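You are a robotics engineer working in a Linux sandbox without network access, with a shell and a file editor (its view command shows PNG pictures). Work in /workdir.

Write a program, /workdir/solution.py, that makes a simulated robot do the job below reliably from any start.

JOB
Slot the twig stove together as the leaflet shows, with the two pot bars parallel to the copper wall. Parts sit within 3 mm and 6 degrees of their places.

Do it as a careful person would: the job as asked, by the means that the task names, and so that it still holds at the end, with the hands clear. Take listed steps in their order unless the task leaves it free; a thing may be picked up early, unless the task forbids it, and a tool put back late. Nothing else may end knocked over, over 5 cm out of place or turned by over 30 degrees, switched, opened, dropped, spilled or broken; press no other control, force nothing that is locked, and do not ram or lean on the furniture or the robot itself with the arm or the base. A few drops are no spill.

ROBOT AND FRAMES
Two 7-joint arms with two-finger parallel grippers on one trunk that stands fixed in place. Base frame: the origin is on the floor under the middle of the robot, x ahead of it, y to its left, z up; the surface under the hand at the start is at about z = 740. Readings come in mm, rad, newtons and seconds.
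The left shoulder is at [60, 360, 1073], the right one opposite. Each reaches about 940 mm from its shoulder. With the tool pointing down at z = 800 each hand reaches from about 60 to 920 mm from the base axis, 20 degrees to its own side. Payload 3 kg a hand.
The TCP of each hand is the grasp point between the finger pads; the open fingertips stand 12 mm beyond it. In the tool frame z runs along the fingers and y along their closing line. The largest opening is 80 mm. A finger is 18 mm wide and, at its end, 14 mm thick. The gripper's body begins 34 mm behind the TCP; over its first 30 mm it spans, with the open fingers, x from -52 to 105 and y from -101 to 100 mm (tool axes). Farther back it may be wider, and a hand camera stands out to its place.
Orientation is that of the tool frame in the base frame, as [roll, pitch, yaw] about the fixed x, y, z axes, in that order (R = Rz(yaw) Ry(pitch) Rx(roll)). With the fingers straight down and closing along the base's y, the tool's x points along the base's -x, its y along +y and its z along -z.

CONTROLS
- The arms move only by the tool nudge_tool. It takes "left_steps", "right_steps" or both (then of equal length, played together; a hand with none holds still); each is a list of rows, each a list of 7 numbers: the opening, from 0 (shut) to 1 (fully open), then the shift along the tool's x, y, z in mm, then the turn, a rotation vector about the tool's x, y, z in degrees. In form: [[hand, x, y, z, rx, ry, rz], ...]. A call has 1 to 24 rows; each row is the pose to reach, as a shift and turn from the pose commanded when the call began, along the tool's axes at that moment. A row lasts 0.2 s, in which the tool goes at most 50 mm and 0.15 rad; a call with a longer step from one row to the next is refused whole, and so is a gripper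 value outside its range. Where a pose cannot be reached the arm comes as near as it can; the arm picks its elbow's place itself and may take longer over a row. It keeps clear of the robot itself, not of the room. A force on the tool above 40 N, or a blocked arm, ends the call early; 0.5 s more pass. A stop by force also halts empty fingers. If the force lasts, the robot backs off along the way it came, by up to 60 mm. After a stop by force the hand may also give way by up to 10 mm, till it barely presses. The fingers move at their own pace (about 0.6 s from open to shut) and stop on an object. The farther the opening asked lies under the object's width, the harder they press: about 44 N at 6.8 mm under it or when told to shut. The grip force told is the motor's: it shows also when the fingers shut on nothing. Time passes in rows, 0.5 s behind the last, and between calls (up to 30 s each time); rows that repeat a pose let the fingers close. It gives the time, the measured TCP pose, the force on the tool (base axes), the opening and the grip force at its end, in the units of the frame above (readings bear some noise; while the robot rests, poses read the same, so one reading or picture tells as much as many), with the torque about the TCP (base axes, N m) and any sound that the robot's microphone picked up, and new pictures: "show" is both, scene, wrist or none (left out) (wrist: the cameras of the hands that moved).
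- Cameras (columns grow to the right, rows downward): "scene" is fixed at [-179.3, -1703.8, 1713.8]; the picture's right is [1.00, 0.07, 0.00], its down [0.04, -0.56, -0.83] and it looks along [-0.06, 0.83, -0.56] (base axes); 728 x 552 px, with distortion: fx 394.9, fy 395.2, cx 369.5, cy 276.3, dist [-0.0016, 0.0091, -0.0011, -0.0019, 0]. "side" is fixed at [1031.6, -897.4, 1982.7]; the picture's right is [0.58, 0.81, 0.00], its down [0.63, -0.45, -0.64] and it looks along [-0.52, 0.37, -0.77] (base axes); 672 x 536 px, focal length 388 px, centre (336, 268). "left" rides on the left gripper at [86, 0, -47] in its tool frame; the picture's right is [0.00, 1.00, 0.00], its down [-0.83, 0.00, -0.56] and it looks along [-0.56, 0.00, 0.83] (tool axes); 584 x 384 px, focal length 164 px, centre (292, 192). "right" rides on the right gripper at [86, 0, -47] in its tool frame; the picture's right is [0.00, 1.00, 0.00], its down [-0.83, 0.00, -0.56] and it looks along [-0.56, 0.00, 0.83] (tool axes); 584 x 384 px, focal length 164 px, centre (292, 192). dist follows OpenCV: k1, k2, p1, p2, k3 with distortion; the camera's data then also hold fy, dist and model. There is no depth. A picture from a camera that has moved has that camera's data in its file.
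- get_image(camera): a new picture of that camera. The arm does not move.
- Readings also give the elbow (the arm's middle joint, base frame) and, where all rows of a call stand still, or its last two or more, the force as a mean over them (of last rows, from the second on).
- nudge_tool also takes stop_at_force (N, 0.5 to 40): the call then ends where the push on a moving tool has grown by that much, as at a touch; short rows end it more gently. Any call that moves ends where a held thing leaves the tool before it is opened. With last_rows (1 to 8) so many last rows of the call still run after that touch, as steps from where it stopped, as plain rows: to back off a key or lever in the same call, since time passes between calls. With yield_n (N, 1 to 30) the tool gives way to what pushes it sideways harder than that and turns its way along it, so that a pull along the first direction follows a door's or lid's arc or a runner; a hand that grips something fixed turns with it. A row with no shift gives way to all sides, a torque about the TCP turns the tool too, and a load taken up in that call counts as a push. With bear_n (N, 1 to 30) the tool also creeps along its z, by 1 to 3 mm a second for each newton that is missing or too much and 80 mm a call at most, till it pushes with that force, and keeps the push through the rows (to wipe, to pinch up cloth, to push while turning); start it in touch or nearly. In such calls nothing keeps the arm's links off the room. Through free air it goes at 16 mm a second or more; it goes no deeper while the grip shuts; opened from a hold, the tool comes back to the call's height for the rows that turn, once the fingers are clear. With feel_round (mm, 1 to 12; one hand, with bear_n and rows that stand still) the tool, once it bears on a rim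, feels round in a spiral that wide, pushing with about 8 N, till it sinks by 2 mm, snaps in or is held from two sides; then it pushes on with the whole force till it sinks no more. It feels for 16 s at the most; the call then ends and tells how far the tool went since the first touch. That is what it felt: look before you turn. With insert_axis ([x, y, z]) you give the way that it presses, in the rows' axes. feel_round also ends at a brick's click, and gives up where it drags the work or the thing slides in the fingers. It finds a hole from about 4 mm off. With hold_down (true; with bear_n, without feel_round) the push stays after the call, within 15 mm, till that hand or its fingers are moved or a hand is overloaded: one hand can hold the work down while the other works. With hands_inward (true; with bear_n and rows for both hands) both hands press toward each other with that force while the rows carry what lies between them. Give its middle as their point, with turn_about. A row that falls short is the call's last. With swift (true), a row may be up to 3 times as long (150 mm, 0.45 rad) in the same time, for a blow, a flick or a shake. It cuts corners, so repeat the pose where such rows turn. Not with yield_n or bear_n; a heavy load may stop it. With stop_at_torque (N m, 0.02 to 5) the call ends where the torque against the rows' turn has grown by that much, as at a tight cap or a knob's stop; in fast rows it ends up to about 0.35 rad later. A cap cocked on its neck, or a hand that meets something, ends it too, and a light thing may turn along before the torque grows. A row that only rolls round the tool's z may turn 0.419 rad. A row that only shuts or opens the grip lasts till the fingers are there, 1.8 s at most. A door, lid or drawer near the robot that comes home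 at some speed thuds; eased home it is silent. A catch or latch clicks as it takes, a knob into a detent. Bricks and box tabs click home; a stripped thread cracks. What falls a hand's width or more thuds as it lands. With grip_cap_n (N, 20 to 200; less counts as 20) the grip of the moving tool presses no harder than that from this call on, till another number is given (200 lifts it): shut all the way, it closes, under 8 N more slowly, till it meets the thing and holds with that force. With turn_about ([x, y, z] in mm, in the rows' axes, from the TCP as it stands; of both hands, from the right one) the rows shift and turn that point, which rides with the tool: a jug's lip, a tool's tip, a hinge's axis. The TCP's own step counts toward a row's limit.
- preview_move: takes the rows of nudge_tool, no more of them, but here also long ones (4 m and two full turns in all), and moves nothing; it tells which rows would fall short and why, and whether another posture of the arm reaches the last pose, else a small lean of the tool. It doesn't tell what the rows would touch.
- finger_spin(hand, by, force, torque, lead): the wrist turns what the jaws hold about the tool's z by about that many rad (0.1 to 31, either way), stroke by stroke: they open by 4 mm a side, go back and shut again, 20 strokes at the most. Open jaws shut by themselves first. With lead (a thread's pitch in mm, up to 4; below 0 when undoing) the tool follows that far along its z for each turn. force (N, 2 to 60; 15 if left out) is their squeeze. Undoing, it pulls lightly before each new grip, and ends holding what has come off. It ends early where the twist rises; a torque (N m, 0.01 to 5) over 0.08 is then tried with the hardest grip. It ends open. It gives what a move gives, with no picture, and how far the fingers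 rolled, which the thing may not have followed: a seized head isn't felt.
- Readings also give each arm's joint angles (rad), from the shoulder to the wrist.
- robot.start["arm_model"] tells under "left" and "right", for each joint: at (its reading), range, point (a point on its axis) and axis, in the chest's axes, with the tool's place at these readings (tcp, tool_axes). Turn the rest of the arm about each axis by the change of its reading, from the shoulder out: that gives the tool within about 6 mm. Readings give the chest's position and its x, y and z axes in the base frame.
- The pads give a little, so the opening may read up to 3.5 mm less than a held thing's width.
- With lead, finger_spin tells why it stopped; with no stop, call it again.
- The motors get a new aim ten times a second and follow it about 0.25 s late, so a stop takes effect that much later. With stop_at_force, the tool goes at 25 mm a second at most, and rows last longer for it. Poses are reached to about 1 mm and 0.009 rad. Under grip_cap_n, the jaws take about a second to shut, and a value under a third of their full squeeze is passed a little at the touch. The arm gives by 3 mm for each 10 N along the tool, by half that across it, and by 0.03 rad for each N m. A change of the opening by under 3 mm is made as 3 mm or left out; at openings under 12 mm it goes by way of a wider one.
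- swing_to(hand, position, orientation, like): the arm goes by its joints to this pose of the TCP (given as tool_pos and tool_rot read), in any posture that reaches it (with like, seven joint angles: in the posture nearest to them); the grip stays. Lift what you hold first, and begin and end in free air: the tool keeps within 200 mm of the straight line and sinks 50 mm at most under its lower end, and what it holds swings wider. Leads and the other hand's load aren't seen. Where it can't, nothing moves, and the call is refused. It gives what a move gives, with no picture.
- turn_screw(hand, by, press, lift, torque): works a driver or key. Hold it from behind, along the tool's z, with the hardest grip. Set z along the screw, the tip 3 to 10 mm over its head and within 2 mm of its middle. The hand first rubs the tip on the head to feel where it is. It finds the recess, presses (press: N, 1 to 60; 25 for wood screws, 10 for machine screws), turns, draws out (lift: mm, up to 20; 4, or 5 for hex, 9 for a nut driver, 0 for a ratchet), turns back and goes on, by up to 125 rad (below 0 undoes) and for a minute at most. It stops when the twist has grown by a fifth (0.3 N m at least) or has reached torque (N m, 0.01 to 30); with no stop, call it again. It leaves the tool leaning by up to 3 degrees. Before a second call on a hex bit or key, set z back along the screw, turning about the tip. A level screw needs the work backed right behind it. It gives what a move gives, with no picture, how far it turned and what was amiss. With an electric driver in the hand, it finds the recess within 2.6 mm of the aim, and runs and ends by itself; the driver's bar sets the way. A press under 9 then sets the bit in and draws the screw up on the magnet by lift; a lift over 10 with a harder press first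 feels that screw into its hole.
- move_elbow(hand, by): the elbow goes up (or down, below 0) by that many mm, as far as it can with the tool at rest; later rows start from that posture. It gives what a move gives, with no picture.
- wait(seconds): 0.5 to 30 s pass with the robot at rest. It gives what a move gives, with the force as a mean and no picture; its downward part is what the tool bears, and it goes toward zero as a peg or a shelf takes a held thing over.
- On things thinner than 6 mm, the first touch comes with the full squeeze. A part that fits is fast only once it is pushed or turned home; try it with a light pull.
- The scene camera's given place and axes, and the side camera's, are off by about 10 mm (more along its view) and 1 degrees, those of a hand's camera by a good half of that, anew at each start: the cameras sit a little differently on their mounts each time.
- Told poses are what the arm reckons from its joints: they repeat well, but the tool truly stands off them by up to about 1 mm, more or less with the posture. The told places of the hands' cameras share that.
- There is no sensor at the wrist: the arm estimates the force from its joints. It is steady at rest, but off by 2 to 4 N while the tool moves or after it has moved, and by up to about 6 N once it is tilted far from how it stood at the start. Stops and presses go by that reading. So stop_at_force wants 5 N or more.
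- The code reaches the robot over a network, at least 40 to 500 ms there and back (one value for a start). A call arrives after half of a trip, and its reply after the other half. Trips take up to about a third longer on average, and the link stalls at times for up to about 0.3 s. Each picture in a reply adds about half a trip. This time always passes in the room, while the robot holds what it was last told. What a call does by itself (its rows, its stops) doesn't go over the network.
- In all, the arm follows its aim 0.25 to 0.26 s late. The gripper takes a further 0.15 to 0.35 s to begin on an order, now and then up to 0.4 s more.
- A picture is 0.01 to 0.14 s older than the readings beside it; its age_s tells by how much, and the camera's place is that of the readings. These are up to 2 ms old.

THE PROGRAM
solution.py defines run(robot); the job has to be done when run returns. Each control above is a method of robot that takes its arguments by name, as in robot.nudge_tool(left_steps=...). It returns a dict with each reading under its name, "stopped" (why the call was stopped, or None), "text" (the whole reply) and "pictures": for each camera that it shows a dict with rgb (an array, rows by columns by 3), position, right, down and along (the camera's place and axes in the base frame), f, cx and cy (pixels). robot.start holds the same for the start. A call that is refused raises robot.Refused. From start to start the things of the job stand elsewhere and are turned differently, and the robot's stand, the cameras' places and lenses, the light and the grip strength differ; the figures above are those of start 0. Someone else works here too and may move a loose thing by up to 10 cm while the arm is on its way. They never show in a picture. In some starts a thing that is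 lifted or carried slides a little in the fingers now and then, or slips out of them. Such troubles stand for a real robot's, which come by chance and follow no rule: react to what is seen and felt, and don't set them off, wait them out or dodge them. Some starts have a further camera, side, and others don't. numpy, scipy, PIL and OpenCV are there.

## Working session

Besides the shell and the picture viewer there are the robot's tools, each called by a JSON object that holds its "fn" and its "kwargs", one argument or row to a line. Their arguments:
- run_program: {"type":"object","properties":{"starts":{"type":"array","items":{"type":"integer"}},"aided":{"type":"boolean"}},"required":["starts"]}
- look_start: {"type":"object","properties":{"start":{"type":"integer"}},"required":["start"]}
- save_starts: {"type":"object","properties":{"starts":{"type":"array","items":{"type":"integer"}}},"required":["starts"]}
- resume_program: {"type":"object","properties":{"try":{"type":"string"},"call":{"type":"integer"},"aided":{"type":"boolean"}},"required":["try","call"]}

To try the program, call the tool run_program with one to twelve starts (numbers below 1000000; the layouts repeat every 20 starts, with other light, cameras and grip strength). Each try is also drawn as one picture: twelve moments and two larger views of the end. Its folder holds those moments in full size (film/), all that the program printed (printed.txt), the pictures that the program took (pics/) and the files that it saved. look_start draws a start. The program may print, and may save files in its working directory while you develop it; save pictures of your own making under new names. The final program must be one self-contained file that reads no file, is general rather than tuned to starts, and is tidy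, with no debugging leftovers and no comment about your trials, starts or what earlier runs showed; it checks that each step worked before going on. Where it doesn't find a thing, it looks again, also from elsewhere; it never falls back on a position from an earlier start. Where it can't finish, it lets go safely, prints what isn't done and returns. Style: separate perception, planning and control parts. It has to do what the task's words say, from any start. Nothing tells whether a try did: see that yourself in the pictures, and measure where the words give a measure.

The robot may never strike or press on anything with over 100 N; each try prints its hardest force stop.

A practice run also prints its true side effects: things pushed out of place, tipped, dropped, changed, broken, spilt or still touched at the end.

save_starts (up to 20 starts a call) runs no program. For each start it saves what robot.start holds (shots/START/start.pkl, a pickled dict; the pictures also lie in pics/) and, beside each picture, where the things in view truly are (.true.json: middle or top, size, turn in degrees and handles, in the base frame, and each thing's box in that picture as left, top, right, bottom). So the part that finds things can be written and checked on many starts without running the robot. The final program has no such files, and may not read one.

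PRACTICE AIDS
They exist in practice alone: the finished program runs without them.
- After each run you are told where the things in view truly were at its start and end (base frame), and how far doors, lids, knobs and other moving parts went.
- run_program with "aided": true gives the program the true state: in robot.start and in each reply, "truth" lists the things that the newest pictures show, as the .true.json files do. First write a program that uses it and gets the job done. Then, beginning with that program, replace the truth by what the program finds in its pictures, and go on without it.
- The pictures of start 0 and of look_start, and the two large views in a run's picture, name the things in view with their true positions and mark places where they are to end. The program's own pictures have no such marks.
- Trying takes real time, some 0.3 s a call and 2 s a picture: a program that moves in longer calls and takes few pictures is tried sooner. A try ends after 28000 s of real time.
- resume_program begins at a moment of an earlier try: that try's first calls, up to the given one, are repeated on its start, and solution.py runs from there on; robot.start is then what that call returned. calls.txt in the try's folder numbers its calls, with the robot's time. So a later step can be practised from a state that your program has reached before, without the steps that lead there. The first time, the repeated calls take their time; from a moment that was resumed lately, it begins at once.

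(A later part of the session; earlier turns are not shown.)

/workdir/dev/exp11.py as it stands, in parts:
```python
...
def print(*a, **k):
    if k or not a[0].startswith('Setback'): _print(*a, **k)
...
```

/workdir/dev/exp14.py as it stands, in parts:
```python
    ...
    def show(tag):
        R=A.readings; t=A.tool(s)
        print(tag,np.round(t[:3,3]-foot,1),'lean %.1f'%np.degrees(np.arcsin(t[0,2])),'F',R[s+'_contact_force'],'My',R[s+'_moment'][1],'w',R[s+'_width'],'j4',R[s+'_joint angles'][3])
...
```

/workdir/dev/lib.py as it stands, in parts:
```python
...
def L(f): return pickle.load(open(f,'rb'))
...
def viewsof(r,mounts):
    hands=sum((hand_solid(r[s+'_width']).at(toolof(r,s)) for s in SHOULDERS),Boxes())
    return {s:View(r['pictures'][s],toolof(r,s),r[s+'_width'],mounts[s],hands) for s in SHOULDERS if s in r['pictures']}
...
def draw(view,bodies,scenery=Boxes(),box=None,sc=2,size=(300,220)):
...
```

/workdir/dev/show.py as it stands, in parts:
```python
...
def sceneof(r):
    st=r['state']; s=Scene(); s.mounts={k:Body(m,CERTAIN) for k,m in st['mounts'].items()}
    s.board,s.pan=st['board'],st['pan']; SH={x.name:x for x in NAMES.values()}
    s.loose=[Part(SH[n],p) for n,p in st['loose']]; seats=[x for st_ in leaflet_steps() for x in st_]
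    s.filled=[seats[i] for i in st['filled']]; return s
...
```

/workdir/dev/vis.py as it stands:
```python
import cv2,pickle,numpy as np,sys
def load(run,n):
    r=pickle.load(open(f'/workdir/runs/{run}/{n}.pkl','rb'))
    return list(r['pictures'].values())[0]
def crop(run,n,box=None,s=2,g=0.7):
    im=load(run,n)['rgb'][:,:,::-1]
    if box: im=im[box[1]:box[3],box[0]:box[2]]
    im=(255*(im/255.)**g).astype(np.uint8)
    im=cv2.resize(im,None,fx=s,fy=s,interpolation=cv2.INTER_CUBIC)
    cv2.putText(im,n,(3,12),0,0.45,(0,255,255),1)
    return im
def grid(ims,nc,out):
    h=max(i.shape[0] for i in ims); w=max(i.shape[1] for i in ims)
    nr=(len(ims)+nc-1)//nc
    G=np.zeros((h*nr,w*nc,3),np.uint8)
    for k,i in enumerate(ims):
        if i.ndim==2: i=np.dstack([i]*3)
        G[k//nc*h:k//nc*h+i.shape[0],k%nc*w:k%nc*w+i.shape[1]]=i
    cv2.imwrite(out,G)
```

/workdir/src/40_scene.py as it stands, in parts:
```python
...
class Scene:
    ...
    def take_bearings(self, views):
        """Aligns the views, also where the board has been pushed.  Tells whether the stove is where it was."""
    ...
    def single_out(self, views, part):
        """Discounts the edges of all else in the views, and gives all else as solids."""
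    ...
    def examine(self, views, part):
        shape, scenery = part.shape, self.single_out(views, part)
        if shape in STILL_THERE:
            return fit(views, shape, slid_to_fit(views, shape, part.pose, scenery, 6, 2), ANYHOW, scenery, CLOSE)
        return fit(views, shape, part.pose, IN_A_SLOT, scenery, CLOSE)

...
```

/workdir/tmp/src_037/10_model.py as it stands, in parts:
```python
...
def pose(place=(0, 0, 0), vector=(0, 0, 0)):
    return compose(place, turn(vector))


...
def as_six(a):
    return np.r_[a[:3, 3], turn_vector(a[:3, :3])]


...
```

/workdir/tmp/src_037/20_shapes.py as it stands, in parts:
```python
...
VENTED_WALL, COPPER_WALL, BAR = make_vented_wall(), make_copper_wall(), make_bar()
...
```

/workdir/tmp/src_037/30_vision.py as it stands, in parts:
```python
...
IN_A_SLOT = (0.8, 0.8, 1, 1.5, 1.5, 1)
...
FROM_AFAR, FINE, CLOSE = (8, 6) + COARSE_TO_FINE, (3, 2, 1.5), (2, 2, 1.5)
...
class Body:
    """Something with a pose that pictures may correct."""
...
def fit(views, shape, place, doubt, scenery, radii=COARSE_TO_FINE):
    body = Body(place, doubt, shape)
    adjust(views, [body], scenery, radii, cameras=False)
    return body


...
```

```bash
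cd /workdir; cat src/40_scene.py
```

```text
# =============================================================================
# Perception: where the things are
# =============================================================================

# Shares of a shape's outline that the pictures show.
MISSING, CONVINCING, PLAIN, BEYOND_DOUBT = 0.38, 0.5, 0.63, 0.75
STILL_THERE = {FRAME: PLAIN, BASKET: CONVINCING}    # for the parts that no holder keeps in place
BARELY_IN_VIEW, WELL_IN_VIEW = 25, 45    # outline points
NOTCHES_SEEN, PIN_SEEN = 10.0, 0.7
OTHER_WAY_ROUND = {FRAME: pose(vector=90 * Z), POST: pose(Z * (POST_LENGTH + 1.5), UPSIDE_DOWN)}
SEARCH_STEP = 6
LANDING_LEVELS = (-BOARD_THICKNESS, 0, 7, HOLDER_HEIGHT)    # the table, the board, the pan and the holders


def spot_mount(view):
    """Corrects a camera's place on its hand by where it sees the open fingers."""
    shifts = lattice(16, 1, *view.camera[:3, :2].T, levels=np.arange(-27, 28, 1.5))
    sums, _ = view.rate_shifts(view.tool.shape, view.tool.pose, Boxes(), shifts, 1)
    view.mount.pose = shifted(view.mount.pose, -shifts[sums.argmax()] @ view.tool.pose[:3, :3])


def spot_board(views, cell=6):
    """The board's rough pose, from its wood colour on the grey table; None if it is not in sight."""
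    pattern = np.pad(np.ones([int(2 * half / cell) for half in BOARD_HALF], np.float32), 7)
    cells = np.moveaxis(np.mgrid[-480:480:cell, -840:840:cell, :1][..., 0], 0, -1)
    warmths = [np.clip((v.image[..., 0] - v.image[..., 2]) / (v.image.sum(2) + 30), 0, 1) for v in views]
    best, found = 0.35, None
    for yaw in range(-40, 41, 2):
        plane = pose((680, 0, TABLE_HEIGHT + BOARD_THICKNESS), Z * yaw)
        from_above = np.max([sample(warmth, view.project(apply(plane, cells))[0])
                             for view, warmth in zip(views, warmths)], axis=0)
        _, merit, _, (j, i) = cv2.minMaxLoc(cv2.matchTemplate(from_above, pattern, cv2.TM_CCOEFF_NORMED))
        if merit > best:
            best, found = merit, plane @ pose(cells[i, j] + cell * (np.r_[pattern.shape, 1] - 1) / 2)
    return found


def fit_board(views, place, load):
    """Fits the board near a place, and the cameras' poses with it.  The load is what would stand on it there."""
    for view in views:
        view.tool.pose = view.tool.prior
    headings = [place @ pose(vector=Z * yaw) for yaw in range(-4, 5)]
    rough = next(iter(best_first(scan(views, BOARD, headings, Boxes(), lattice(24, 3), 6))), place)
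    board = Body(rough, (5, 5, 0.5, 0.05, 0.05, 1), BOARD)
    adjust(views, [board], load.at(rough @ inverse(place)), COARSE_TO_FINE)
    return board


def notch_evidence(views, frame, scenery):
    """Above 0 where the collar's notches are seen where this pose has them; below 0 if on the other sides."""
    evidence = 0.0
    for view, quarter, s in itertools.product(views, range(4), SIGNS):
        y, z = s * NOTCH_OFFSET, COLLAR_TOP - 2.5
        spots = apply(frame @ pose(vector=Z * 90 * quarter),
                      [(41.25, y - 8, z), (41.25, y + 8, z), (41.25, y, z), (41.25, y, z + 11)])
        sight = unit(view.camera[:3, 3] - spots[2]) @ frame[:3, :3] @ turn(Z * 90 * quarter)
        if view.shows(spots, scenery + view.hands).all() and abs(sight[0]) > max(0.25, abs(sight[1]) * 0.7):
            pixels, depths = view.project(spots)
            left, right, notch, behind = sample(view.image, pixels[None])[0]
            open_there = np.linalg.norm(notch - (left + right) / 2) - np.linalg.norm(notch - behind)
            evidence += (-1) ** quarter * open_there / view.faintest * min(1, view.focal / depths[2]) ** 2
    return evidence


def pin_evidence(views, post, scenery):
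    """Above 0 where a post's pin is seen at the end where this pose has it; below 0 if at the other."""
    evidence = 0.0
    for view, (s, z) in itertools.product(views, ((1, POST_LENGTH + 5), (-1, -3.5))):
        spot = apply(post, Z * z)
        aside = np.cross(unit(view.camera[:3, 3] - spot), post[:3, 2])
        spots = spot + np.outer((-6.5, 6.5, 0), unit(aside))
        if view.shows(spots, scenery + POST.solid.at(post).grown(-4) + view.hands).all():
            pixels, depths = view.project(spots)
            *beside, pin = sample(view.image, pixels[None])[0]
            contrast = np.linalg.norm(beside - pin, axis=1).min() / view.faintest
            evidence += s * (min(contrast, 12) - 4) * (aside @ aside) ** 2 * min(1, view.focal / depths[2]) ** 2
    return evidence


def redness(views, wall, scenery):
    """How much redder than green a wall's face is."""
    spots = apply(wall, list(itertools.product((-38, 38), (-1.5, 1.5), (30, 45, 58))))
    colours = np.concatenate([sample(view.image, view.project(spots)[0][None])[0][view.shows(spots, scenery)]
                              for view in views] + [np.zeros((1, 3))])
    return np.median((colours[:, 0] - colours[:, 1]) / (colours.sum(1) + 30))


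def search_area(board, around=None):
    """Spots that cover the board and its margins, in patches; all of them, or those round a place."""
    spots = np.moveaxis(np.mgrid[-186:160:SEARCH_STEP, -432:433:SEARCH_STEP, :1][..., 0], 0, -1)
    patches = [apply(board, patch.reshape(-1, 3))
               for strip in np.array_split(spots, 3) for patch in np.array_split(strip, 8, axis=1)]
    return [patch for patch in patches if around is None or abs(patch[:, 1] - around[1, 3]).min() < 120]


def glimpses(views, shape, ways, area, scenery, levels=(0,)):
    """Seeks a shape all over an area, in the given ways of lying.  Gives the likeliest few poses, roughly."""
    rated, chosen = [], []
    for patch in area:
        middle = patch.mean(0)
        shifts = np.concatenate([patch - middle + Z * level for level in levels])
        nearest = best_first((view.shows(patch[::7] + 20 * Z, scenery + view.hands).mean()
                              / np.linalg.norm(view.camera[:3, 3] - middle), view) for view in views)[:2]
        places = [shifted(lying, middle) for way in ways for lying in shape.headings(way, SEARCH_STEP)]
        rated += scan(nearest, shape, places, Boxes(), shifts, SEARCH_STEP)
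    for place in best_first(rated)[:200]:
        if (len(chosen) < 8 and all(shape.mismatch(place, other) > 12 for other in chosen)
                and shape.solid.at(place).gap(scenery) > -8):
            chosen.append(place)
    return chosen


def sightings(views, shape, ways, area, scenery):
    """Fits of a shape that stands on the board."""
    for place in glimpses(views, shape, ways, area, scenery):
        body = fit(views, shape, place, ANYHOW, scenery, FROM_AFAR)
        if body.solid.gap(scenery) > -3:
            yield body


def let_down(shape, place, solids):
    for _ in range(4):
        place = shifted(place, -Z * shape.solid.at(place).gap(solids))
    return place


def flattened(views, body, scenery, ground):
    """The fit of a fallen part as lying flat on the ground, unless the pictures plainly prefer it as it is."""
    place = let_down(body.shape, leaning(body.pose, swing(upward_axis(body.pose), Z)), ground)
    doubt = np.reshape(LYING_FLAT, (2, 3)) @ place[:3, :3] ** 2
    flat = fit(views, body.shape, slid_to_fit(views, body.shape, place, scenery, 5, 0), doubt.ravel(), scenery, FINE)
    return flat if flat.support > body.support - 0.12 and flat.solid.gap(scenery) > -2 else body


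def sightings_fallen(views, shape, area, scenery, board):
    """Fits of a part that has come to rest anyhow: flat, aslant on something, or a wall plainly propped up."""
    solids = scenery + GROUND.at(board)
    for view in views:
        view.wipe_beyond(board @ LEAFLET_FOOT)
    tilts = (18, 36, 90, 72, 54) if shape in WALLS else (18, 36)
    for rests, tilt in [([rest], 0) for rest in shape.rests] + [(shape.rests, tilt) for tilt in tilts]:
        for rough in glimpses(views, shape, shape.lying(rests, [tilt]), area, scenery, LANDING_LEVELS):
            for place in (rough, fit(views, shape, rough, ANYHOW, scenery, FROM_AFAR).pose):
                place = slid_to_fit(views, shape, let_down(shape, place, solids), scenery, 14, 4)
                body = fit(views, shape, place, ANYHOW, scenery, FINE)
                if abs(body.solid.gap(solids)) < 3 and (tilt < 45 or body.support > PLAIN):
                    yield body


def sightings_stuck(views, shape, place, depth, tilts, scenery):
    """Fits of a part that has stuck on its way down to a place, or leans out of it."""
    shifts = lattice(12, 1.5, levels=np.arange(0, depth + 4, 1.5))
    places = [place @ pose(vector=X * tilt) for tilt in tilts]
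    for close in best_first(scan(views, shape, places, scenery, shifts, 1.5))[:3]:
        body = fit(views, shape, close, ANYHOW, scenery)
        if body.solid.lowest() > place[2, 3] - 2:
            yield body


def or_stuck(views, body, depth, scenery):
    """The fit of a part in its slot; or as stuck on its way there, if the pictures plainly prefer that."""
    for stuck in sightings_stuck(views, body.shape, body.prior, depth, [0], scenery):
        if stuck.support > body.support + 0.05 and stuck.solid.lowest() > body.solid.lowest() + 3:
            return stuck
    return body


def most_convincing(bodies, least=CONVINCING):
    """The body that the pictures bear out best; None if they bear out none."""
    likely = []
    for body in bodies:
        if body.support > BEYOND_DOUBT:
            return body
        if body.support > least:
            likely.append(body)
    return max(likely, key=lambda body: (body.support - MISSING) * body.in_view, default=None)


@dataclass(eq=False)
class Part:
    shape: Shape
    pose: np.ndarray       # where it was last seen or let go
    surety: float = 1.0    # the evidence so far that it lies this way round

    @property
    def middle(self):
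        return apply(self.pose, self.shape.middle)

    @property
    def fallen(self):
        return abs(self.pose[2, 2]) < 0.6


def parts_in_holders(board):
    return [Part(kinds[0], board @ place) for kinds, place in HOLDERS]


class Scene:
    """What the hand cameras have found out about the board, the stove and the loose parts."""

    def __init__(self):
        self.mounts = {side: Body(CAMERA_MOUNT, AS_MOUNTED) for side in SIDES}
        self.board = self.pan = None
        self.loose = []
        self.filled = []

    @property
    def stove(self):
        shape = Shape("stove", 4)
        shape.include(PAN, pose())
        for seat in self.filled:
            shape.include(seat.shape, seat.pose)
        return shape

    def open_among(self, seats):
        return [seat for seat in seats if seat not in self.filled]

    def parts_for(self, seat):
        """The loose parts that suit a seat; only those on the stove, if any has stuck or fallen there."""
        parts = [part for part in self.loose if part.shape is seat.shape]
        return [part for part in parts if abs(apply(inverse(self.pan), part.middle)[:2]).max() < PITCH + 15] or parts

    def loose_solids(self, without=None):
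        return sum((part.shape.solid.at(part.pose) for part in self.loose if part is not without), Boxes())

    def solids(self, without=None):
        return BOARD.solid.at(self.board) + self.stove.solid.at(self.pan) + self.loose_solids(without)

    def on_board(self, place):
        return pose((*place[:2, 3], self.board[2, 3]), Z * heading(place[:3, 0]))

    def survey(self, views):
        """Finds the whole kit and calibrates the cameras on it.  Tells whether that worked."""
        self.loose = parts_in_holders(self.board)
        board = fit_board(views, self.board, self.loose_solids())
        self.loose = parts_in_holders(board.pose)
        bodies = [board]
        for shape, tilts in ((PAN, [0]), (FRAME, [0]), (BASKET, [0, 14])):
            scenery, ways = sum((body.solid for body in bodies), self.loose_solids()), shape.lying([UPRIGHT], tilts)
            found = most_convincing(sightings(views, shape, ways, search_area(board.pose), scenery))
            if board.support < CONVINCING or not found:
                return False
            bodies.append(Body(shape.nearest_alike(found.pose, board.pose), ANYHOW, shape))
        adjust(views, bodies, self.loose_solids(), (8,) + COARSE_TO_FINE)
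        if any(distance(view.tool.pose, view.tool.prior)[0] > 2.5 for view in views):
            return False
        self.mounts = {side: Body(mount.pose, CERTAIN) for side, mount in self.mounts.items()}
        self.board = board.pose
        self.pan = self.on_board(bodies[1].pose)
        self.loose = [Part(body.shape, body.pose) for body in bodies[2:]] + parts_in_holders(board.pose)
        self.turn_by_details(views, self.loose[0])
        walls = [part for part in self.loose if part.shape in WALLS]
        max(walls, key=lambda wall: redness(views, wall.pose, self.solids())).shape = COPPER_WALL
        return True

    def turn_by_details(self, views, part):
        """Turns a part round where its notches or its pin have shown, on the whole, that it lies the other way."""
        if part.shape is FRAME:
            part.surety += notch_evidence(views, part.pose, self.solids(part)) / NOTCHES_SEEN
        if part.shape is POST and part.fallen:
            part.surety += pin_evidence(views, part.pose, self.solids(part)) / PIN_SEEN
        if part.surety < 0:
            part.pose, part.surety = part.pose @ OTHER_WAY_ROUND[part.shape], -part.surety

    def align(self, views):
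        """Corrects the views' poses by the board and the stove, and gives the fits of these two."""
        board, stove = Body(self.board, CERTAIN, BOARD), Body(self.pan, LYING_FLAT, self.stove)
        stove.pose = slid_to_fit(views, stove.shape, self.pan, self.loose_solids(), 9, 2)
        adjust(views, [board, stove], self.loose_solids(), FINE)
        return board, stove

    def follow_board(self, views, least):
        """Moves all things along with the board, if the views show it this well somewhere else."""
        board = fit_board(views, self.board, self.stove.solid.at(self.pan) + self.loose_solids())
        if board.support > least:
            move = self.on_board(board.pose) @ inverse(self.on_board(self.board))
            self.board, self.pan = move @ self.board, move @ self.pan
            for part in self.loose:
                part.pose = move @ part.pose

    def take_bearings(self, views):
        """Aligns the views, also where the board has been pushed.  Tells whether the stove is where it was."""
        board, stove = self.align(views)
        if board.support < BEYOND_DOUBT:
            self.follow_board(views, max(BEYOND_DOUBT, board.support + 0.1))
            board, stove = self.align(views)
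        if stove.support > CONVINCING and stove.in_view > WELL_IN_VIEW:
            self.pan = self.on_board(stove.pose)
        return stove.support > MISSING or stove.in_view <= WELL_IN_VIEW

    def find_stove(self, views):
        stove, area = self.stove, search_area(self.board, self.pan)
        found = most_convincing(sightings(views, stove, [pose()], area, BOARD.solid.at(self.board)))
        if found:
            self.pan = self.on_board(stove.nearest_alike(found.pose, self.pan))

    def single_out(self, views, part):
        """Discounts the edges of all else in the views, and gives all else as solids."""
        rest = Shape("all else")
        rest.include(BOARD, self.board)
        rest.include(self.stove, self.pan)
        for other in self.loose:
            if other is not part:
                rest.include(other.shape, other.pose)
        for view in views:
            view.discount(rest)
        return rest.solid

    def accept(self, views, part, body):
        if body:
            part.pose = body.pose
            self.turn_by_details(views, part)
        return bool(body)

    def examine(self, views, part):
        shape, scenery = part.shape, self.single_out(views, part)
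        if shape in STILL_THERE:
            return fit(views, shape, slid_to_fit(views, shape, part.pose, scenery, 6, 2), ANYHOW, scenery, CLOSE)
        return fit(views, shape, part.pose, IN_A_SLOT, scenery, CLOSE)

    def confirm(self, views, part, least=CONVINCING):
        """Measures a part where it is expected.  Tells whether it is there, as far as the views can show."""
        body = self.examine(views, part)
        return (body.support > least or body.in_view < BARELY_IN_VIEW) and self.accept(views, part, body)

    def free_holders(self, part):
        places = [self.board @ place for kinds, place in HOLDERS if part.shape in kinds]
        return [place for place in places if part.shape.solid.at(place).gap(self.loose_solids(part)) > 2]

    def find(self, views, part, seats, area):
        """Seeks a part in the holders, in the seats, lying flat and aslant.  Tells whether it was found."""
        shape, scenery = part.shape, self.single_out(views, part)
        for view in views:
            view.wipe_grain()
        slots = [(place, HOLDER_HEIGHT, range(-60, 61, 5)) for place in self.free_holders(part)]
        slots += [(self.pan @ seat.pose, seat.depth, [0]) for seat in seats]
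        in_slots = (or_stuck(views, fit(views, shape, place, IN_A_SLOT, scenery), depth, scenery)
                    for place, depth, _ in slots)
        elsewhere = itertools.chain(*(sightings_stuck(views, shape, *slot, scenery) for slot in slots),
                                    sightings_fallen(views, shape, area, scenery, self.board))
        found = most_convincing(in_slots, PLAIN) or most_convincing(elsewhere)
        if found and Part(shape, found.pose).fallen:
            found = flattened(views, found, scenery, GROUND.at(self.board))
        part.surety = Part.surety
        return self.accept(views, part, found)

    def count_if_seated(self, part, seats):
        """Counts a part to the stove if it was seen in one of the seats.  Tells whether it was."""
        for seat in seats:
            place = self.pan @ seat.pose
            *aside, above = part.middle - apply(place, part.shape.middle)
            turned = distance(part.shape.nearest_alike(part.pose, place), place)[1]
            level = turned < 4 or part.shape is BASKET and part.pose[2, 2] > 0.997
            if np.hypot(*aside) < 2.8 and -4 < above < 2.5 and level:
                self.loose.remove(part)
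                self.filled.append(seat)
                return True
        return False

    def confirm_seated(self, views, part, seat):
        """Measures a part that has been put into a seat.  Tells whether it sits there, and counts it if so."""
        body = or_stuck(views, self.examine(views, part), seat.depth, self.solids(part))
        return body.support > CONVINCING and self.accept(views, part, body) and self.count_if_seated(part, [seat])

    def dislodged(self, views, seats):
        """A part that has plainly left one of these seats again, and now counts as loose; else None."""
        for seat in seats:
            part = Part(seat.shape, self.pan @ seat.pose)
            self.filled.remove(seat)
            body = self.examine(views, part)
            if body.support < MISSING and body.in_view > WELL_IN_VIEW:
                self.loose.append(part)
                return part
            self.filled.append(seat)
        return None

    def measure_held(self, views, part, tool, knocked):
        """Measures a part that sits as it was gripped, or has slid down, turned or shifted between the fingers."""
        scenery, closing, in_hand = self.solids(part), tool[:3, 1], inverse(tool) @ part.pose
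        down, across = square_to(-Z, closing), abs(closing @ part.pose[:3, :3])
        rated, unlikely = [], 0.1 if knocked else 0.16
        for penalty, middle, spread, turning in ((0, 0, 1, 0), (0.04, 12, (10, 1), 0),
                                                 (unlikely, 6, (16, 5), 16), (unlikely, 0, (5, 36), 4)):
            places = [tool @ pose(vector=Y * angle) @ in_hand for angle in range(-turning, turning + 1)]
            shifts = middle * down + lattice(spread, 1, down, np.cross(down, closing))
            merit, place = max(scan(views, part.shape, places, scenery, shifts, 1),
                               key=lambda item: item[0], default=(0, part.pose))
            doubt = np.r_[0.7 - 0.4 * across, 0.3 + 0.4 * across] * (2 if penalty or knocked else 1)
            body = fit(views, part.shape, place if penalty else part.pose, doubt, scenery, CLOSE)
            rated.append((merit + body.support - penalty, body.pose))
        part.pose = best_first(rated)[0]
```

```bash
cd /workdir; cat dev/show.py; cat dev/lib.py; cat dev/tru.py; python dev/tru.py 040_start281 "vented" 25 26 27 | cut -c1-200
```

```text
# usage: show.py rundir n1 n2 ... : both hand pictures of those views, cropped around the stove
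import sys; sys.path.insert(0,'/workdir/dev')
from lib import *
def sceneof(r):
    st=r['state']; s=Scene(); s.mounts={k:Body(m,CERTAIN) for k,m in st['mounts'].items()}
    s.board,s.pan=st['board'],st['pan']; SH={x.name:x for x in NAMES.values()}
    s.loose=[Part(SH[n],p) for n,p in st['loose']]; seats=[x for st_ in leaflet_steps() for x in st_]
    s.filled=[seats[i] for i in st['filled']]; return s
if __name__=='__main__':
    ims=[]
    for n in sys.argv[2:]:
        r=L(f'/workdir/runs/{sys.argv[1]}/v{int(n):03d}.pkl'); s=sceneof(r); V=viewsof(r,s.mounts)
        for k,v in V.items(): ims.append(draw(v,[],box=s.pan[:3,3]+80*Z,sc=3,size=(240,200)))
    grid(ims,'/workdir/tmp/show.png',2) if False else cv2.imwrite('/workdir/tmp/show.png',np.vstack([np.hstack(ims[i:i+2]) for i in range(0,len(ims),2)]))
import glob,pickle,time,json,sys,os
for _f in sorted(glob.glob('/workdir/src/[1-8]*.py')): exec(compile(open(_f).read(),_f,'exec'))
np.set_printoptions(precision=2,suppress=True,linewidth=200)
from vis import grid
NAMES={'black fire basket':BASKET,'grooved corner post':POST,'vented stove wall':VENTED_WALL,'copper feed wall':COPPER_WALL,'black top frame':FRAME,'pot bar':BAR,'square ash pan':PAN,'twig stove board':BOARD}
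def L(f): return pickle.load(open(f,'rb'))
def toolof(r,s): return compose(r[s+'_tool_pos'],Rotation.from_euler('xyz',r[s+'_tool_rot']).as_matrix())
def viewsof(r,mounts):
    hands=sum((hand_solid(r[s+'_width']).at(toolof(r,s)) for s in SHOULDERS),Boxes())
    return {s:View(r['pictures'][s],toolof(r,s),r[s+'_width'],mounts[s],hands) for s in SHOULDERS if s in r['pictures']}
def truthof(k):
    T={}
    for f in glob.glob(f'/workdir/shots/{k}/pics/*.true.json'):
        t=json.load(open(f)); t=t if isinstance(t,list) else t['things']
        for x in t: T[x['name'],tuple(x['centre'])]=x
    return list(T.values())
def draw(view,bodies,scenery=Boxes(),box=None,sc=2,size=(300,220)):
    sol=sum((b.solid for b in bodies),scenery)
    if box is None: box=(0,0,584,384)
    elif len(box)==3:
        c=np.clip(view.project(np.array(box))[0]-np.array(size)/2,0,np.array([584,384])-size).astype(int); box=(*c,*(c+size))
    im=cv2.resize((255*(np.clip(view.image[box[1]:box[3],box[0]:box[2],::-1],0,255)/255)**.65).astype('u1'),None,fx=sc,fy=sc,interpolation=cv2.INTER_CUBIC)
    for b in bodies:
        t=view.trace(b.shape,b.pose,sol)
        o,s=view.seek_edges(t,1.5)
        for u,ok,ol in zip(t.pixels,(s>0)&(abs(o)<1),t.outline):
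            x,y=np.round((u-box[:2]+.5)*sc-.5).astype(int)
            cv2.circle(im,(int(x),int(y)),1,((0,255,0) if ok else (0,0,255)) if ol else ((255,200,0) if ok else (255,0,255)),-1)
    return im
# tru.py run name n... : truth of things by name in views
import pickle,sys
for n in sys.argv[3:]:
    d=pickle.load(open(f'/workdir/runs/{sys.argv[1]}/v{int(n):03d}.pkl','rb')); seen=set()
    for s,t in d['truths'].items():
        for x in t or []:
            k=str([x.get(k) for k in ('centre','yaw','tilt','foot_top_z')])
            if sys.argv[2] in x['name'] and k not in seen: seen.add(k); print(n,k)
25 [[818.0, 78.0, 822.0], -89.0, 0, [781.0, 862.0]]
25 [[755.0, 360.0, 790.0], -90.0, 1, [749.0, 830.0]]
25 [[820.0, 360.0, 790.0], -90.0, 1, [749.0, 830.0]]
26 [[818.0, 78.0, 822.0], -89.0, 0, [781.0, 862.0]]
26 [[755.0, 360.0, 790.0], -90.0, 1, [749.0, 830.0]]
26 [[820.0, 360.0, 790.0], -90.0, 1, [749.0, 830.0]]
27 [[818.0, 78.0, 822.0], -89.0, 0, [781.0, 862.0]]
27 [[755.0, 360.0, 790.0], -90.0, 1, [749.0, 830.0]]
27 [[820.0, 360.0, 790.0], -90.0, 1, [749.0, 830.0]]
```

```bash
cd /workdir; cat src/30_vision.py; cat dev/tail.py
```

```text
# =============================================================================
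# Perception: fitting shapes to the edges in pictures
# =============================================================================

# How far a pose may be off, along and about its own axes.
CERTAIN = (1e-3,) * 6
AS_TOLD = (0.7, 0.7, 0.7, 0.12, 0.12, 0.12)
AS_MOUNTED = (6, 6, 6, 0.7, 0.7, 0.7)
LYING_FLAT = (3, 3, 0.2, 0.1, 0.1, 2)
IN_A_SLOT = (0.8, 0.8, 1, 1.5, 1.5, 1)
ANYHOW = (3, 3, 3, 5, 5, 5)

COARSE_TO_FINE = (6, 4, 2.5, 1.5)    # px, how far from the model an edge is sought
FROM_AFAR, FINE, CLOSE = (8, 6) + COARSE_TO_FINE, (3, 2, 1.5), (2, 2, 1.5)
DIRECTIONS = 8


def sample(image, pixels):
    return cv2.remap(image, np.float32(pixels), None, cv2.INTER_CUBIC)


class Body:
    """Something with a pose that pictures may correct."""

    def __init__(self, place, doubt, shape=None):
        self.prior = self.pose = place
        self.doubt = np.array(doubt, float)
        self.shape = shape
        self.in_view = 0.0    # points of its outline that the last pictures should show; far ones count less
        self.support = 0.0    # the share of them that they do show

    @property
    def solid(self):
        return self.shape.solid.at(self.pose)


class Trace(NamedTuple):
    """A shape's edge points as a view should show them."""
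    points: np.ndarray
    pixels: np.ndarray
    normals: np.ndarray
    depths: np.ndarray
    outline: np.ndarray    # whether the point stands against something other than the shape itself

    def only(self, chosen):
        return Trace(*(values[chosen] for values in self))

    def crowding(self):
        """How far a parallel edge is where the picture blurs the two into one.  The outline wins."""
        a, b = cKDTree(self.pixels).query_pairs(7, output_type="ndarray").T
        a, b = np.r_[a, b], np.r_[b, a]
        alignment = np.sum(self.normals[a] * self.normals[b], axis=1, keepdims=True)
        across = (self.normals[a] + alignment * self.normals[b]) / 2
        apart = abs(np.sum((self.pixels[a] - self.pixels[b]) * across, axis=1))
        apart *= (apart < 3) & (abs(alignment[:, 0]) > 0.97)
        result = np.zeros(len(self.pixels))
        np.maximum.at(result, a, apart * np.where(self.outline[a], 0.3, np.where(self.outline[b], 10, 1)))
        return result


class View:
    """A hand camera's picture, with the pose that it was taken from."""

    def __init__(self, picture, tool, opening, mount, hands):
        self.tool, self.mount, self.hands = Body(tool, AS_TOLD, finger_pads(opening)), mount, hands.grown(2.5)
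        self.focal = picture["f"]
        self.centre = np.array([picture["cx"], picture["cy"]]) - 0.5
        self.image = cv2.GaussianBlur(np.float32(picture["rgb"]), (0, 0), 0.6)
        self.size = np.array(self.image.shape[1::-1])
        self.slopes = [cv2.Sobel(self.image, -1, *order, scale=1 / 8) for order in ((1, 0), (0, 1))]
        self.faintest = max(1.5, 3 * np.median(np.linalg.norm(self.slopes[0], axis=2)))
        self.unexplained = np.ones(self.image.shape[:2], np.float32)
        self.edge_maps = {}

    @property
    def camera(self):
        return self.tool.pose @ self.mount.pose

    def as_told(self, place):
        """A pose in the room, as this camera's arm would reckon it."""
        return self.tool.prior @ inverse(self.tool.pose) @ place

    def project(self, points):
        local = apply(inverse(self.camera), points)
        depths = np.maximum(local[..., 2], 1e-3)
        return local[..., :2] * (self.focal / depths)[..., None] + self.centre, depths

    def shows(self, points, solids):
        pixels, depths = self.project(points)
        shown = (depths > 25) & np.all((pixels > 5) & (pixels < self.size - 6), axis=1)
        shown[shown] = ~solids.hide(self.camera[:3, 3], points[shown])
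        return shown

    def trace(self, shape, place, scenery, stride=1):
        solid, eye = shape.solid.at(place), self.camera[:3, 3]
        in_the_way = scenery if shape is self.tool.shape else scenery + solid + self.hands
        shown = stride * np.flatnonzero(self.shows(apply(place, shape.points[::stride]), in_the_way))
        points, tangents = apply(place, shape.points[shown]), shape.tangents[shown] @ place[:3, :3].T
        pixels, depths = self.project(points)
        ways = self.project(points + tangents)[0] - pixels
        lengths = np.linalg.norm(ways, axis=1) + 1e-9
        aside = np.cross(points - eye, tangents)
        aside *= 0.5 / (np.linalg.norm(aside, axis=1, keepdims=True) + 1e-9)
        backed = [solid.hide(eye, eye + 5 * (points + s * aside - eye), 0.1) for s in SIGNS]
        trace = Trace(shape.points[shown], pixels, ways[:, ::-1] * (1, -1) / lengths[:, None], depths,
                      ~np.all(backed, axis=0))
        return trace.only(lengths * depths > 0.25 * self.focal)

    def discount(self, known):
        """Marks the edges of the known things, which are no evidence of anything else."""
        trace = self.trace(known, pose(), Boxes())
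        halves = 5 * trace.normals[:, ::-1] * (1, -1) * (self.focal / trace.depths)[:, None]
        strokes = np.int32(16 * np.stack([trace.pixels - halves, trace.pixels + halves], axis=1))
        self.unexplained = cv2.polylines(np.ones_like(self.unexplained), list(strokes), False, 0, 2, shift=4)
        self.edge_maps = {}

    def keep_edges(self, mask):
        self.slopes, self.edge_maps = [slope * mask[..., None] for slope in self.slopes], {}

    def wipe_grain(self):
        """Takes out the edges that are as faint as the wood's grain."""
        contrast = np.linalg.norm(np.hypot(*self.slopes), axis=2) / (np.linalg.norm(self.image, axis=2) + 10)
        self.keep_edges(cv2.dilate(np.uint8(contrast > 0.04), None))

    def wipe_beyond(self, place):
        """Takes out the edges that are seen beyond the pose's y axis, on the side of its x."""
        normal = np.cross(place[:3, 3] - self.camera[:3, 3], place[:3, 1]) @ self.camera[:3, :3]
        pixels = np.indices(self.size).T - self.centre
        self.keep_edges(pixels @ normal[:2] + self.focal * normal[2] < 0)

    def seek_edges(self, trace, radius):
        """The offset and strength of the best edge along each normal; strength 0 where there is none."""
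        if not len(trace.pixels):
            return np.zeros((2, 0))
        steps = np.arange(-radius - 0.5, radius + 0.6, 0.5)
        grid = trace.pixels[:, None] + steps[:, None] * trace.normals[:, None]
        dx, dy = (sample(slope, grid) for slope in self.slopes)
        nx, ny = np.float32(trace.normals.T[:, :, None, None])
        across, along = np.linalg.norm(dx * nx + dy * ny, axis=2), np.linalg.norm(dy * nx - dx * ny, axis=2)
        before, here, after = across[:, :-2], across[:, 1:-1], across[:, 2:]
        peaks = (here >= before) & (here > after) & (here > np.maximum(self.faintest, 1.5 * along[:, 1:-1]))
        merit = peaks * np.sqrt(here) * np.exp(-(steps[1:-1] / radius) ** 2)
        best = np.arange(len(merit)), merit.argmax(1)
        bend = np.minimum(before[best] - 2 * here[best] + after[best], -1e-6)
        return steps[best[1] + 1] + 0.25 * (before[best] - after[best]) / bend, here[best] * peaks[best]

    def edge_map(self, slack):
        """For each direction and pixel, how much more than by chance an edge lies within the slack."""
        if slack not in self.edge_maps:
            channel = np.hypot(*self.slopes).argmax(2)[..., None]
            dx, dy = (np.take_along_axis(slope, channel, 2)[..., 0] / self.faintest for slope in self.slopes)
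            edges = cv2.Canny(np.int16(100 * dx), np.int16(100 * dy), 100, 200, L2gradient=True) * self.unexplained > 0
            maps = []
            for angle in np.arange(DIRECTIONS) * np.pi / DIRECTIONS:
                facing = abs(dx * np.cos(angle) + dy * np.sin(angle)) > 0.92 * np.hypot(dx, dy)
                away = cv2.distanceTransform(np.uint8(~(edges & facing)), cv2.DIST_L2, 3)
                near = np.exp(-np.minimum(away / slack, 5) ** 2)
                maps.append(near - cv2.blur(near, (8 * slack + 9,) * 2) / 2)
            self.edge_maps[slack] = np.pad(np.array(maps)[:, 1:-1, 1:-1], ((0, 0), (1, 1), (1, 1)))
        return self.edge_maps[slack]

    def rate_shifts(self, shape, place, scenery, shifts, step):
        """How well the shape's outline meets the picture's edges at each shift: a sum and its count."""
        trace = self.trace(shape, place, scenery, len(shape.points) // 300 + 1)
        trace = trace.only(trace.outline | (step < 2))
        if not len(trace.points):
            return 0, 0
        slack = int(np.clip(np.ceil(0.7 * step * self.focal / trace.depths.mean()), 1, 8))
        facing = np.rint(np.arctan2(*trace.normals.T[::-1]) / np.pi * DIRECTIONS).astype(int) % DIRECTIONS
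        x, y, z = (np.float32(apply(inverse(self.camera) @ place, trace.points).T[:, None])
                   + np.float32((shifts @ self.camera[:3, :3]).T[..., None]))
        zoom = np.float32(self.focal) / np.maximum(z, 1)
        columns, rows = (np.clip(values * zoom + float(middle + 0.5), 0, int(size - 1)).astype(int)
                         for values, middle, size in zip((x, y), self.centre, self.size))
        return self.edge_map(slack)[facing, rows, columns].sum(1), len(facing)


class Match:
    """A body's edge points, each paired with the edge that a view shows near it."""

    def __init__(self, view, body, scenery, radius):
        self.view, self.body, self.radius = view, body, radius
        trace = view.trace(body.shape, body.pose, scenery)
        offsets, strengths = view.seek_edges(trace, radius)
        found = (strengths > 0) & (trace.outline | (radius <= FINE[0]))
        columns, rows = np.rint(trace.pixels).astype(int).T
        see_through = body.shape.pierced * (unit(view.camera[:3, 3] - body.pose[:3, 3]) @ body.pose[:3, 1]) ** 2
        telling = (np.maximum(trace.outline, see_through) * view.unexplained[rows, columns]
                   * np.minimum(1, view.focal / trace.depths))
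        self.in_view, self.confirmed = telling.sum(), telling @ (found & (abs(offsets) < 1))
        self.trace = trace.only(found)
        self.targets = self.trace.pixels + offsets[found, None] * self.trace.normals
        self.variances = (0.2 + (view.faintest / strengths[found]) ** 2 + trace.crowding()[found] ** 2
                          + (0.4 * view.focal / self.trace.depths) ** 2)

    def linearised(self):
        """Residuals, their weights, and their slopes by the poses of body, tool and mount."""
        view, camera, normals = self.view, self.view.camera, self.trace.normals
        points = apply(self.body.pose, self.trace.points)
        pixels, depths = view.project(points)
        residuals = np.sum((pixels - self.targets) * normals, axis=1)
        pulls = np.c_[view.focal * normals, np.sum((view.centre - pixels) * normals, axis=1)]
        pulls = pulls / depths[:, None] @ camera[:3, :3].T
        slopes = [sign * part @ frame[:3, :3]
                  for sign, frame in ((1, self.body.pose), (-1, view.tool.pose), (-1, camera))
                  for part in (pulls, np.radians(np.cross(points - frame[:3, 3], pulls)))]
        weights = 1 / (self.variances + (3 * residuals / self.radius) ** 2)
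        return residuals, weights, np.hstack(slopes)


def adjust(views, bodies, scenery, radii, cameras=True):
    """Corrects the bodies and the cameras' poses, each within its doubt, till the edges agree."""
    unknowns = list(dict.fromkeys(bodies + [body for view in views if cameras for body in (view.tool, view.mount)]))
    columns = {body: np.arange(6) + 6 * k for k, body in enumerate(unknowns)}
    stiffness = np.concatenate([body.doubt for body in unknowns]) ** -2.0
    for radius in radii:
        matches = [Match(view, view.tool, Boxes(), min(radius, 2.5)) for view in views if cameras]
        for body in bodies:
            others = sum((other.solid for other in bodies if other is not body), scenery)
            matches += [Match(view, body, others, radius) for view in views]
        for _ in range(3):
            normal = np.diag(stiffness)
            pull = stiffness * np.concatenate([as_six(inverse(body.prior) @ body.pose) for body in unknowns])
            for match in matches:
                residuals, weights, slopes = match.linearised()
                own = np.concatenate([columns[body] for body in (match.body, match.view.tool, match.view.mount)
                                      if body in columns])
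                slopes = slopes[:, :len(own)]
                np.add.at(normal, np.ix_(own, own), slopes.T * weights @ slopes)
                np.add.at(pull, own, slopes.T @ (weights * residuals))
            for body, step in zip(unknowns, np.linalg.solve(normal, -pull).reshape(-1, 6)):
                body.pose = body.pose @ as_pose(step)
    for body in bodies:
        body.in_view = sum(match.in_view for match in matches if match.body is body)
        body.support = sum(match.confirmed for match in matches if match.body is body) / (body.in_view + 6)


def fit(views, shape, place, doubt, scenery, radii=COARSE_TO_FINE):
    body = Body(place, doubt, shape)
    adjust(views, [body], scenery, radii, cameras=False)
    return body


def scan(views, shape, places, scenery, shifts, step):
    """Each of the poses at the shift that suits it best, with its merit."""
    for place in places:
        sums, counts = zip(*(view.rate_shifts(shape, place, scenery, shifts, step) for view in views))
        if sum(counts):
            merits = sum(sums) / (sum(counts) + 30)
            yield merits.max(), shifted(place, shifts[merits.argmax()])


def slid_to_fit(views, shape, place, scenery, reach, turning):
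    """The pose, slid and turned on the level within these bounds to where it suits the pictures best."""
    turned = [leaning(place, Z * yaw) for yaw in range(-turning, turning + 1, 2)]
    return next(iter(best_first(scan(views, shape, turned, scenery, lattice(reach, 1.5), 1.5))), place)


def best_first(rated):
    return [item for _, item in sorted(rated, key=lambda pair: -pair[0])]


def lattice(half, step, u=X, v=Y, levels=(0,)):
    """Points that cover a rectangle of the given half sides, at each of some levels over its plane."""
    counts = np.ceil(np.broadcast_to(half, 2) / step - 0.5)
    ticks = [step * np.arange(-count, count + 1) for count in counts]
    return np.array(list(itertools.product(*ticks, levels))) @ np.array([u, v, np.cross(u, v)])




# ---------------------------------------------------------------- development tail
import pickle, time, traceback, functools
np.set_printoptions(precision=2, suppress=True, linewidth=220)
_L = {'job': None, 'n': 0, 'f': None}
def _log(*a):
    if _L['f'] is None: _L['f'] = open('log.txt', 'a')
    print('%6.1f' % _L['job'].arms.readings['time_s'], *a, file=_L['f'], flush=True)
def _wrap(owner, name, after=None, before=None):
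    orig = globals()[name] if owner is None else getattr(owner, name)
    @functools.wraps(orig)
    def f(*a, **k):
        pre = before(*a, **k) if before else None
        t = time.process_time()
        try: r = orig(*a, **k)
        except Setback as e:
            if not getattr(e, 'told', 0): e.told = 1; _log('SETBACK in', name, e)
            raise
        t = time.process_time() - t
        if t > 3: _log('   slow', name, round(t, 1))
        if after: after(r, pre, *a, **k)
        return r
    if owner is None: globals()[name] = f
    else: setattr(owner, name, f)
def _state(j):
    s = j.scene
    return dict(mounts={k: m.pose for k, m in s.mounts.items()}, board=s.board, pan=s.pan, loose=[(p.shape.name, p.pose) for p in s.loose],
                filled=[j.seats.index(x) for x in s.filled], openings=dict(j.arms.openings), in_hand=j.in_hand,
                astray=j.astray and s.loose.index(j.astray), carried=j.carried and (j.carried.side, s.loose.index(j.carried.part), j.carried.grip.pose))
_pics = {}
_truth = {}
def _picture(s, side):
    r = s.robot.get_image(camera=side); _pics[side] = r['pictures'][side]; _truth[side] = r.get('truth'); return _pics[side]
Arms.picture = _picture
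def _views(r, p, j, *a):
    _L['n'] += 1; pickle.dump(dict(j.arms.readings, pictures=dict(_pics), truths=dict(_truth), state=_state(j)), open('v%03d.pkl' % _L['n'], 'wb')); _log('views', _L['n']); _pics.clear(); _truth.clear()
_wrap(Job, 'take_views', _views)
def _adj(r, p, views, bodies, scenery, radii, cameras=True):
    _log('    fit', ' | '.join('%s %.2f/%d %s' % (b.shape.name, b.support, b.in_view, as_six(inverse(b.prior) @ b.pose) if b.doubt[0] > .01 else '') for b in bodies),
         *(['tools'] + ['%.1f/%.2f' % distance(v.tool.pose, v.tool.prior) for v in views] if cameras else []))
_wrap(None, 'adjust', _adj)
_wrap(None, 'notch_evidence', lambda r, *a: _log('    notch', round(r)))
_wrap(Scene, 'find', lambda r, p, s, v, part, *a: _log('FIND', part.shape.name, r, as_six(part.pose)))
_wrap(None, 'redness', lambda r, *a: _log('    redness %.2f' % r))
_wrap(Scene, 'dislodged', lambda r, *a: r and _log('DISLODGED', r.shape.name, as_six(r.pose)))
def _send(r, p, s, paths, **o):
    for side, path in paths.items():
        R = s.readings
        _log('  mv', side[0], len(path), o.get('stop_at_force', ''), 'TOUCH' if r else '', np.array(R[side + '_tool_pos']), 'err', s.tool(side)[:3, 3] - path[-1][:3, 3], '%.1f' % distance(s.tool(side), path[-1])[1],
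             'w', R[side + '_width'], 'F', R[side + '_contact_force'], 'j', np.array(R[side + '_joint angles']), 'ey', round(R[side + '_elbow'][1]))
_wrap(Arms, 'send', _send)
_wrap(Arms, 'follow')
_wrap(Arms, 'raise_elbow', lambda r, p, s, side: p != s.readings[side + '_joint angles'][2] and _log('  elbow', side, p, s.readings[side + '_joint angles'][2]), lambda s, side: s.readings[side + '_joint angles'][2])
_wrap(Planner, 'transfer', lambda r, p, s, seat, parts, pan: pan is s.scene.pan and _log('PLAN', seat.shape.name, r and (r.side, r.grip.cost, as_six(r.source), r.lean)))
_wrap(Planner, 'shortfall', lambda r, *a: _log('SHORTFALL', r))
_wrap(Scene, 'count_if_seated', lambda r, p, s, part, seats: _log('SEATED', r, part.shape.name, as_six(inverse(s.pan @ seats[0].pose) @ part.shape.nearest_alike(part.pose, s.pan @ seats[0].pose))))
_wrap(Job, 'survey', lambda r, p, j: _log('SURVEY', as_six(j.scene.board), as_six(j.scene.pan), *[as_six(inverse(CAMERA_MOUNT) @ m.pose) for m in j.scene.mounts.values()]))
for _n in ('pick_up', 'put_in', 'advance', 'seek', 'check', 'post_lookout', 'put_back', 'withdraw'): _wrap(Job, _n)
_wrap(Job, '__init__', lambda r, p, j, robot: _L.update(job=j))
_wrap(Job, 'aim', lambda r, p, j, t, k: _log('INHAND', t.part.shape.name, as_six(j.in_hand @ t.grip.pose), 'w', j.arms.width(t.side)))
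```

```bash
cd /workdir; cat > /tmp/t1.py <<'E'
import sys; sys.path.insert(0,'/workdir/dev')
from show import *
r=L('/workdir/runs/040_start281/v026.pkl'); s=sceneof(r); V=viewsof(r,s.mounts); views=[V['left'],V['right']]
s.take_bearings(views)
part=[p for p in s.loose if p.shape is VENTED_WALL and abs(p.pose[0,3]-753)<5][0]
print(as_six(part.pose), as_six(s.board))
b0=Body(part.pose,IN_A_SLOT,part.shape)
b=s.examine(views,part); print(b.support,b.in_view,as_six(b.pose))
sc=s.single_out(views,part)
b2=fit(views,part.shape,part.pose,IN_A_SLOT,sc); print(b2.support,b2.in_view,as_six(b2.pose))
b3=fit(views,part.shape,part.pose,IN_A_SLOT,sc,FINE); print(b3.support,b3.in_view,as_six(b3.pose))
ims=[draw(views[0],[x],sc,box=part.pose[:3,3]+60*Z,sc=3,size=(200,260)) for x in (b0,b,b2)]
cv2.imwrite('/workdir/tmp/show.png',np.hstack(ims))
E
python /tmp/t1.py
```

```text
[753.46 360.49 749.22   0.02   0.   -89.96] [778.64  80.5  749.15   0.02  -0.01   0.04]
0.3413492448780056 80.2279844434633 [751.42 360.53 749.42  -1.17   1.11 -90.04]
0.5442851180852212 69.93933993474057 [752.19 361.19 748.15  -2.3    0.11 -89.49]
0.3426849802032506 87.01843822964537 [751.45 360.94 749.14  -1.99   0.38 -90.58]
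```

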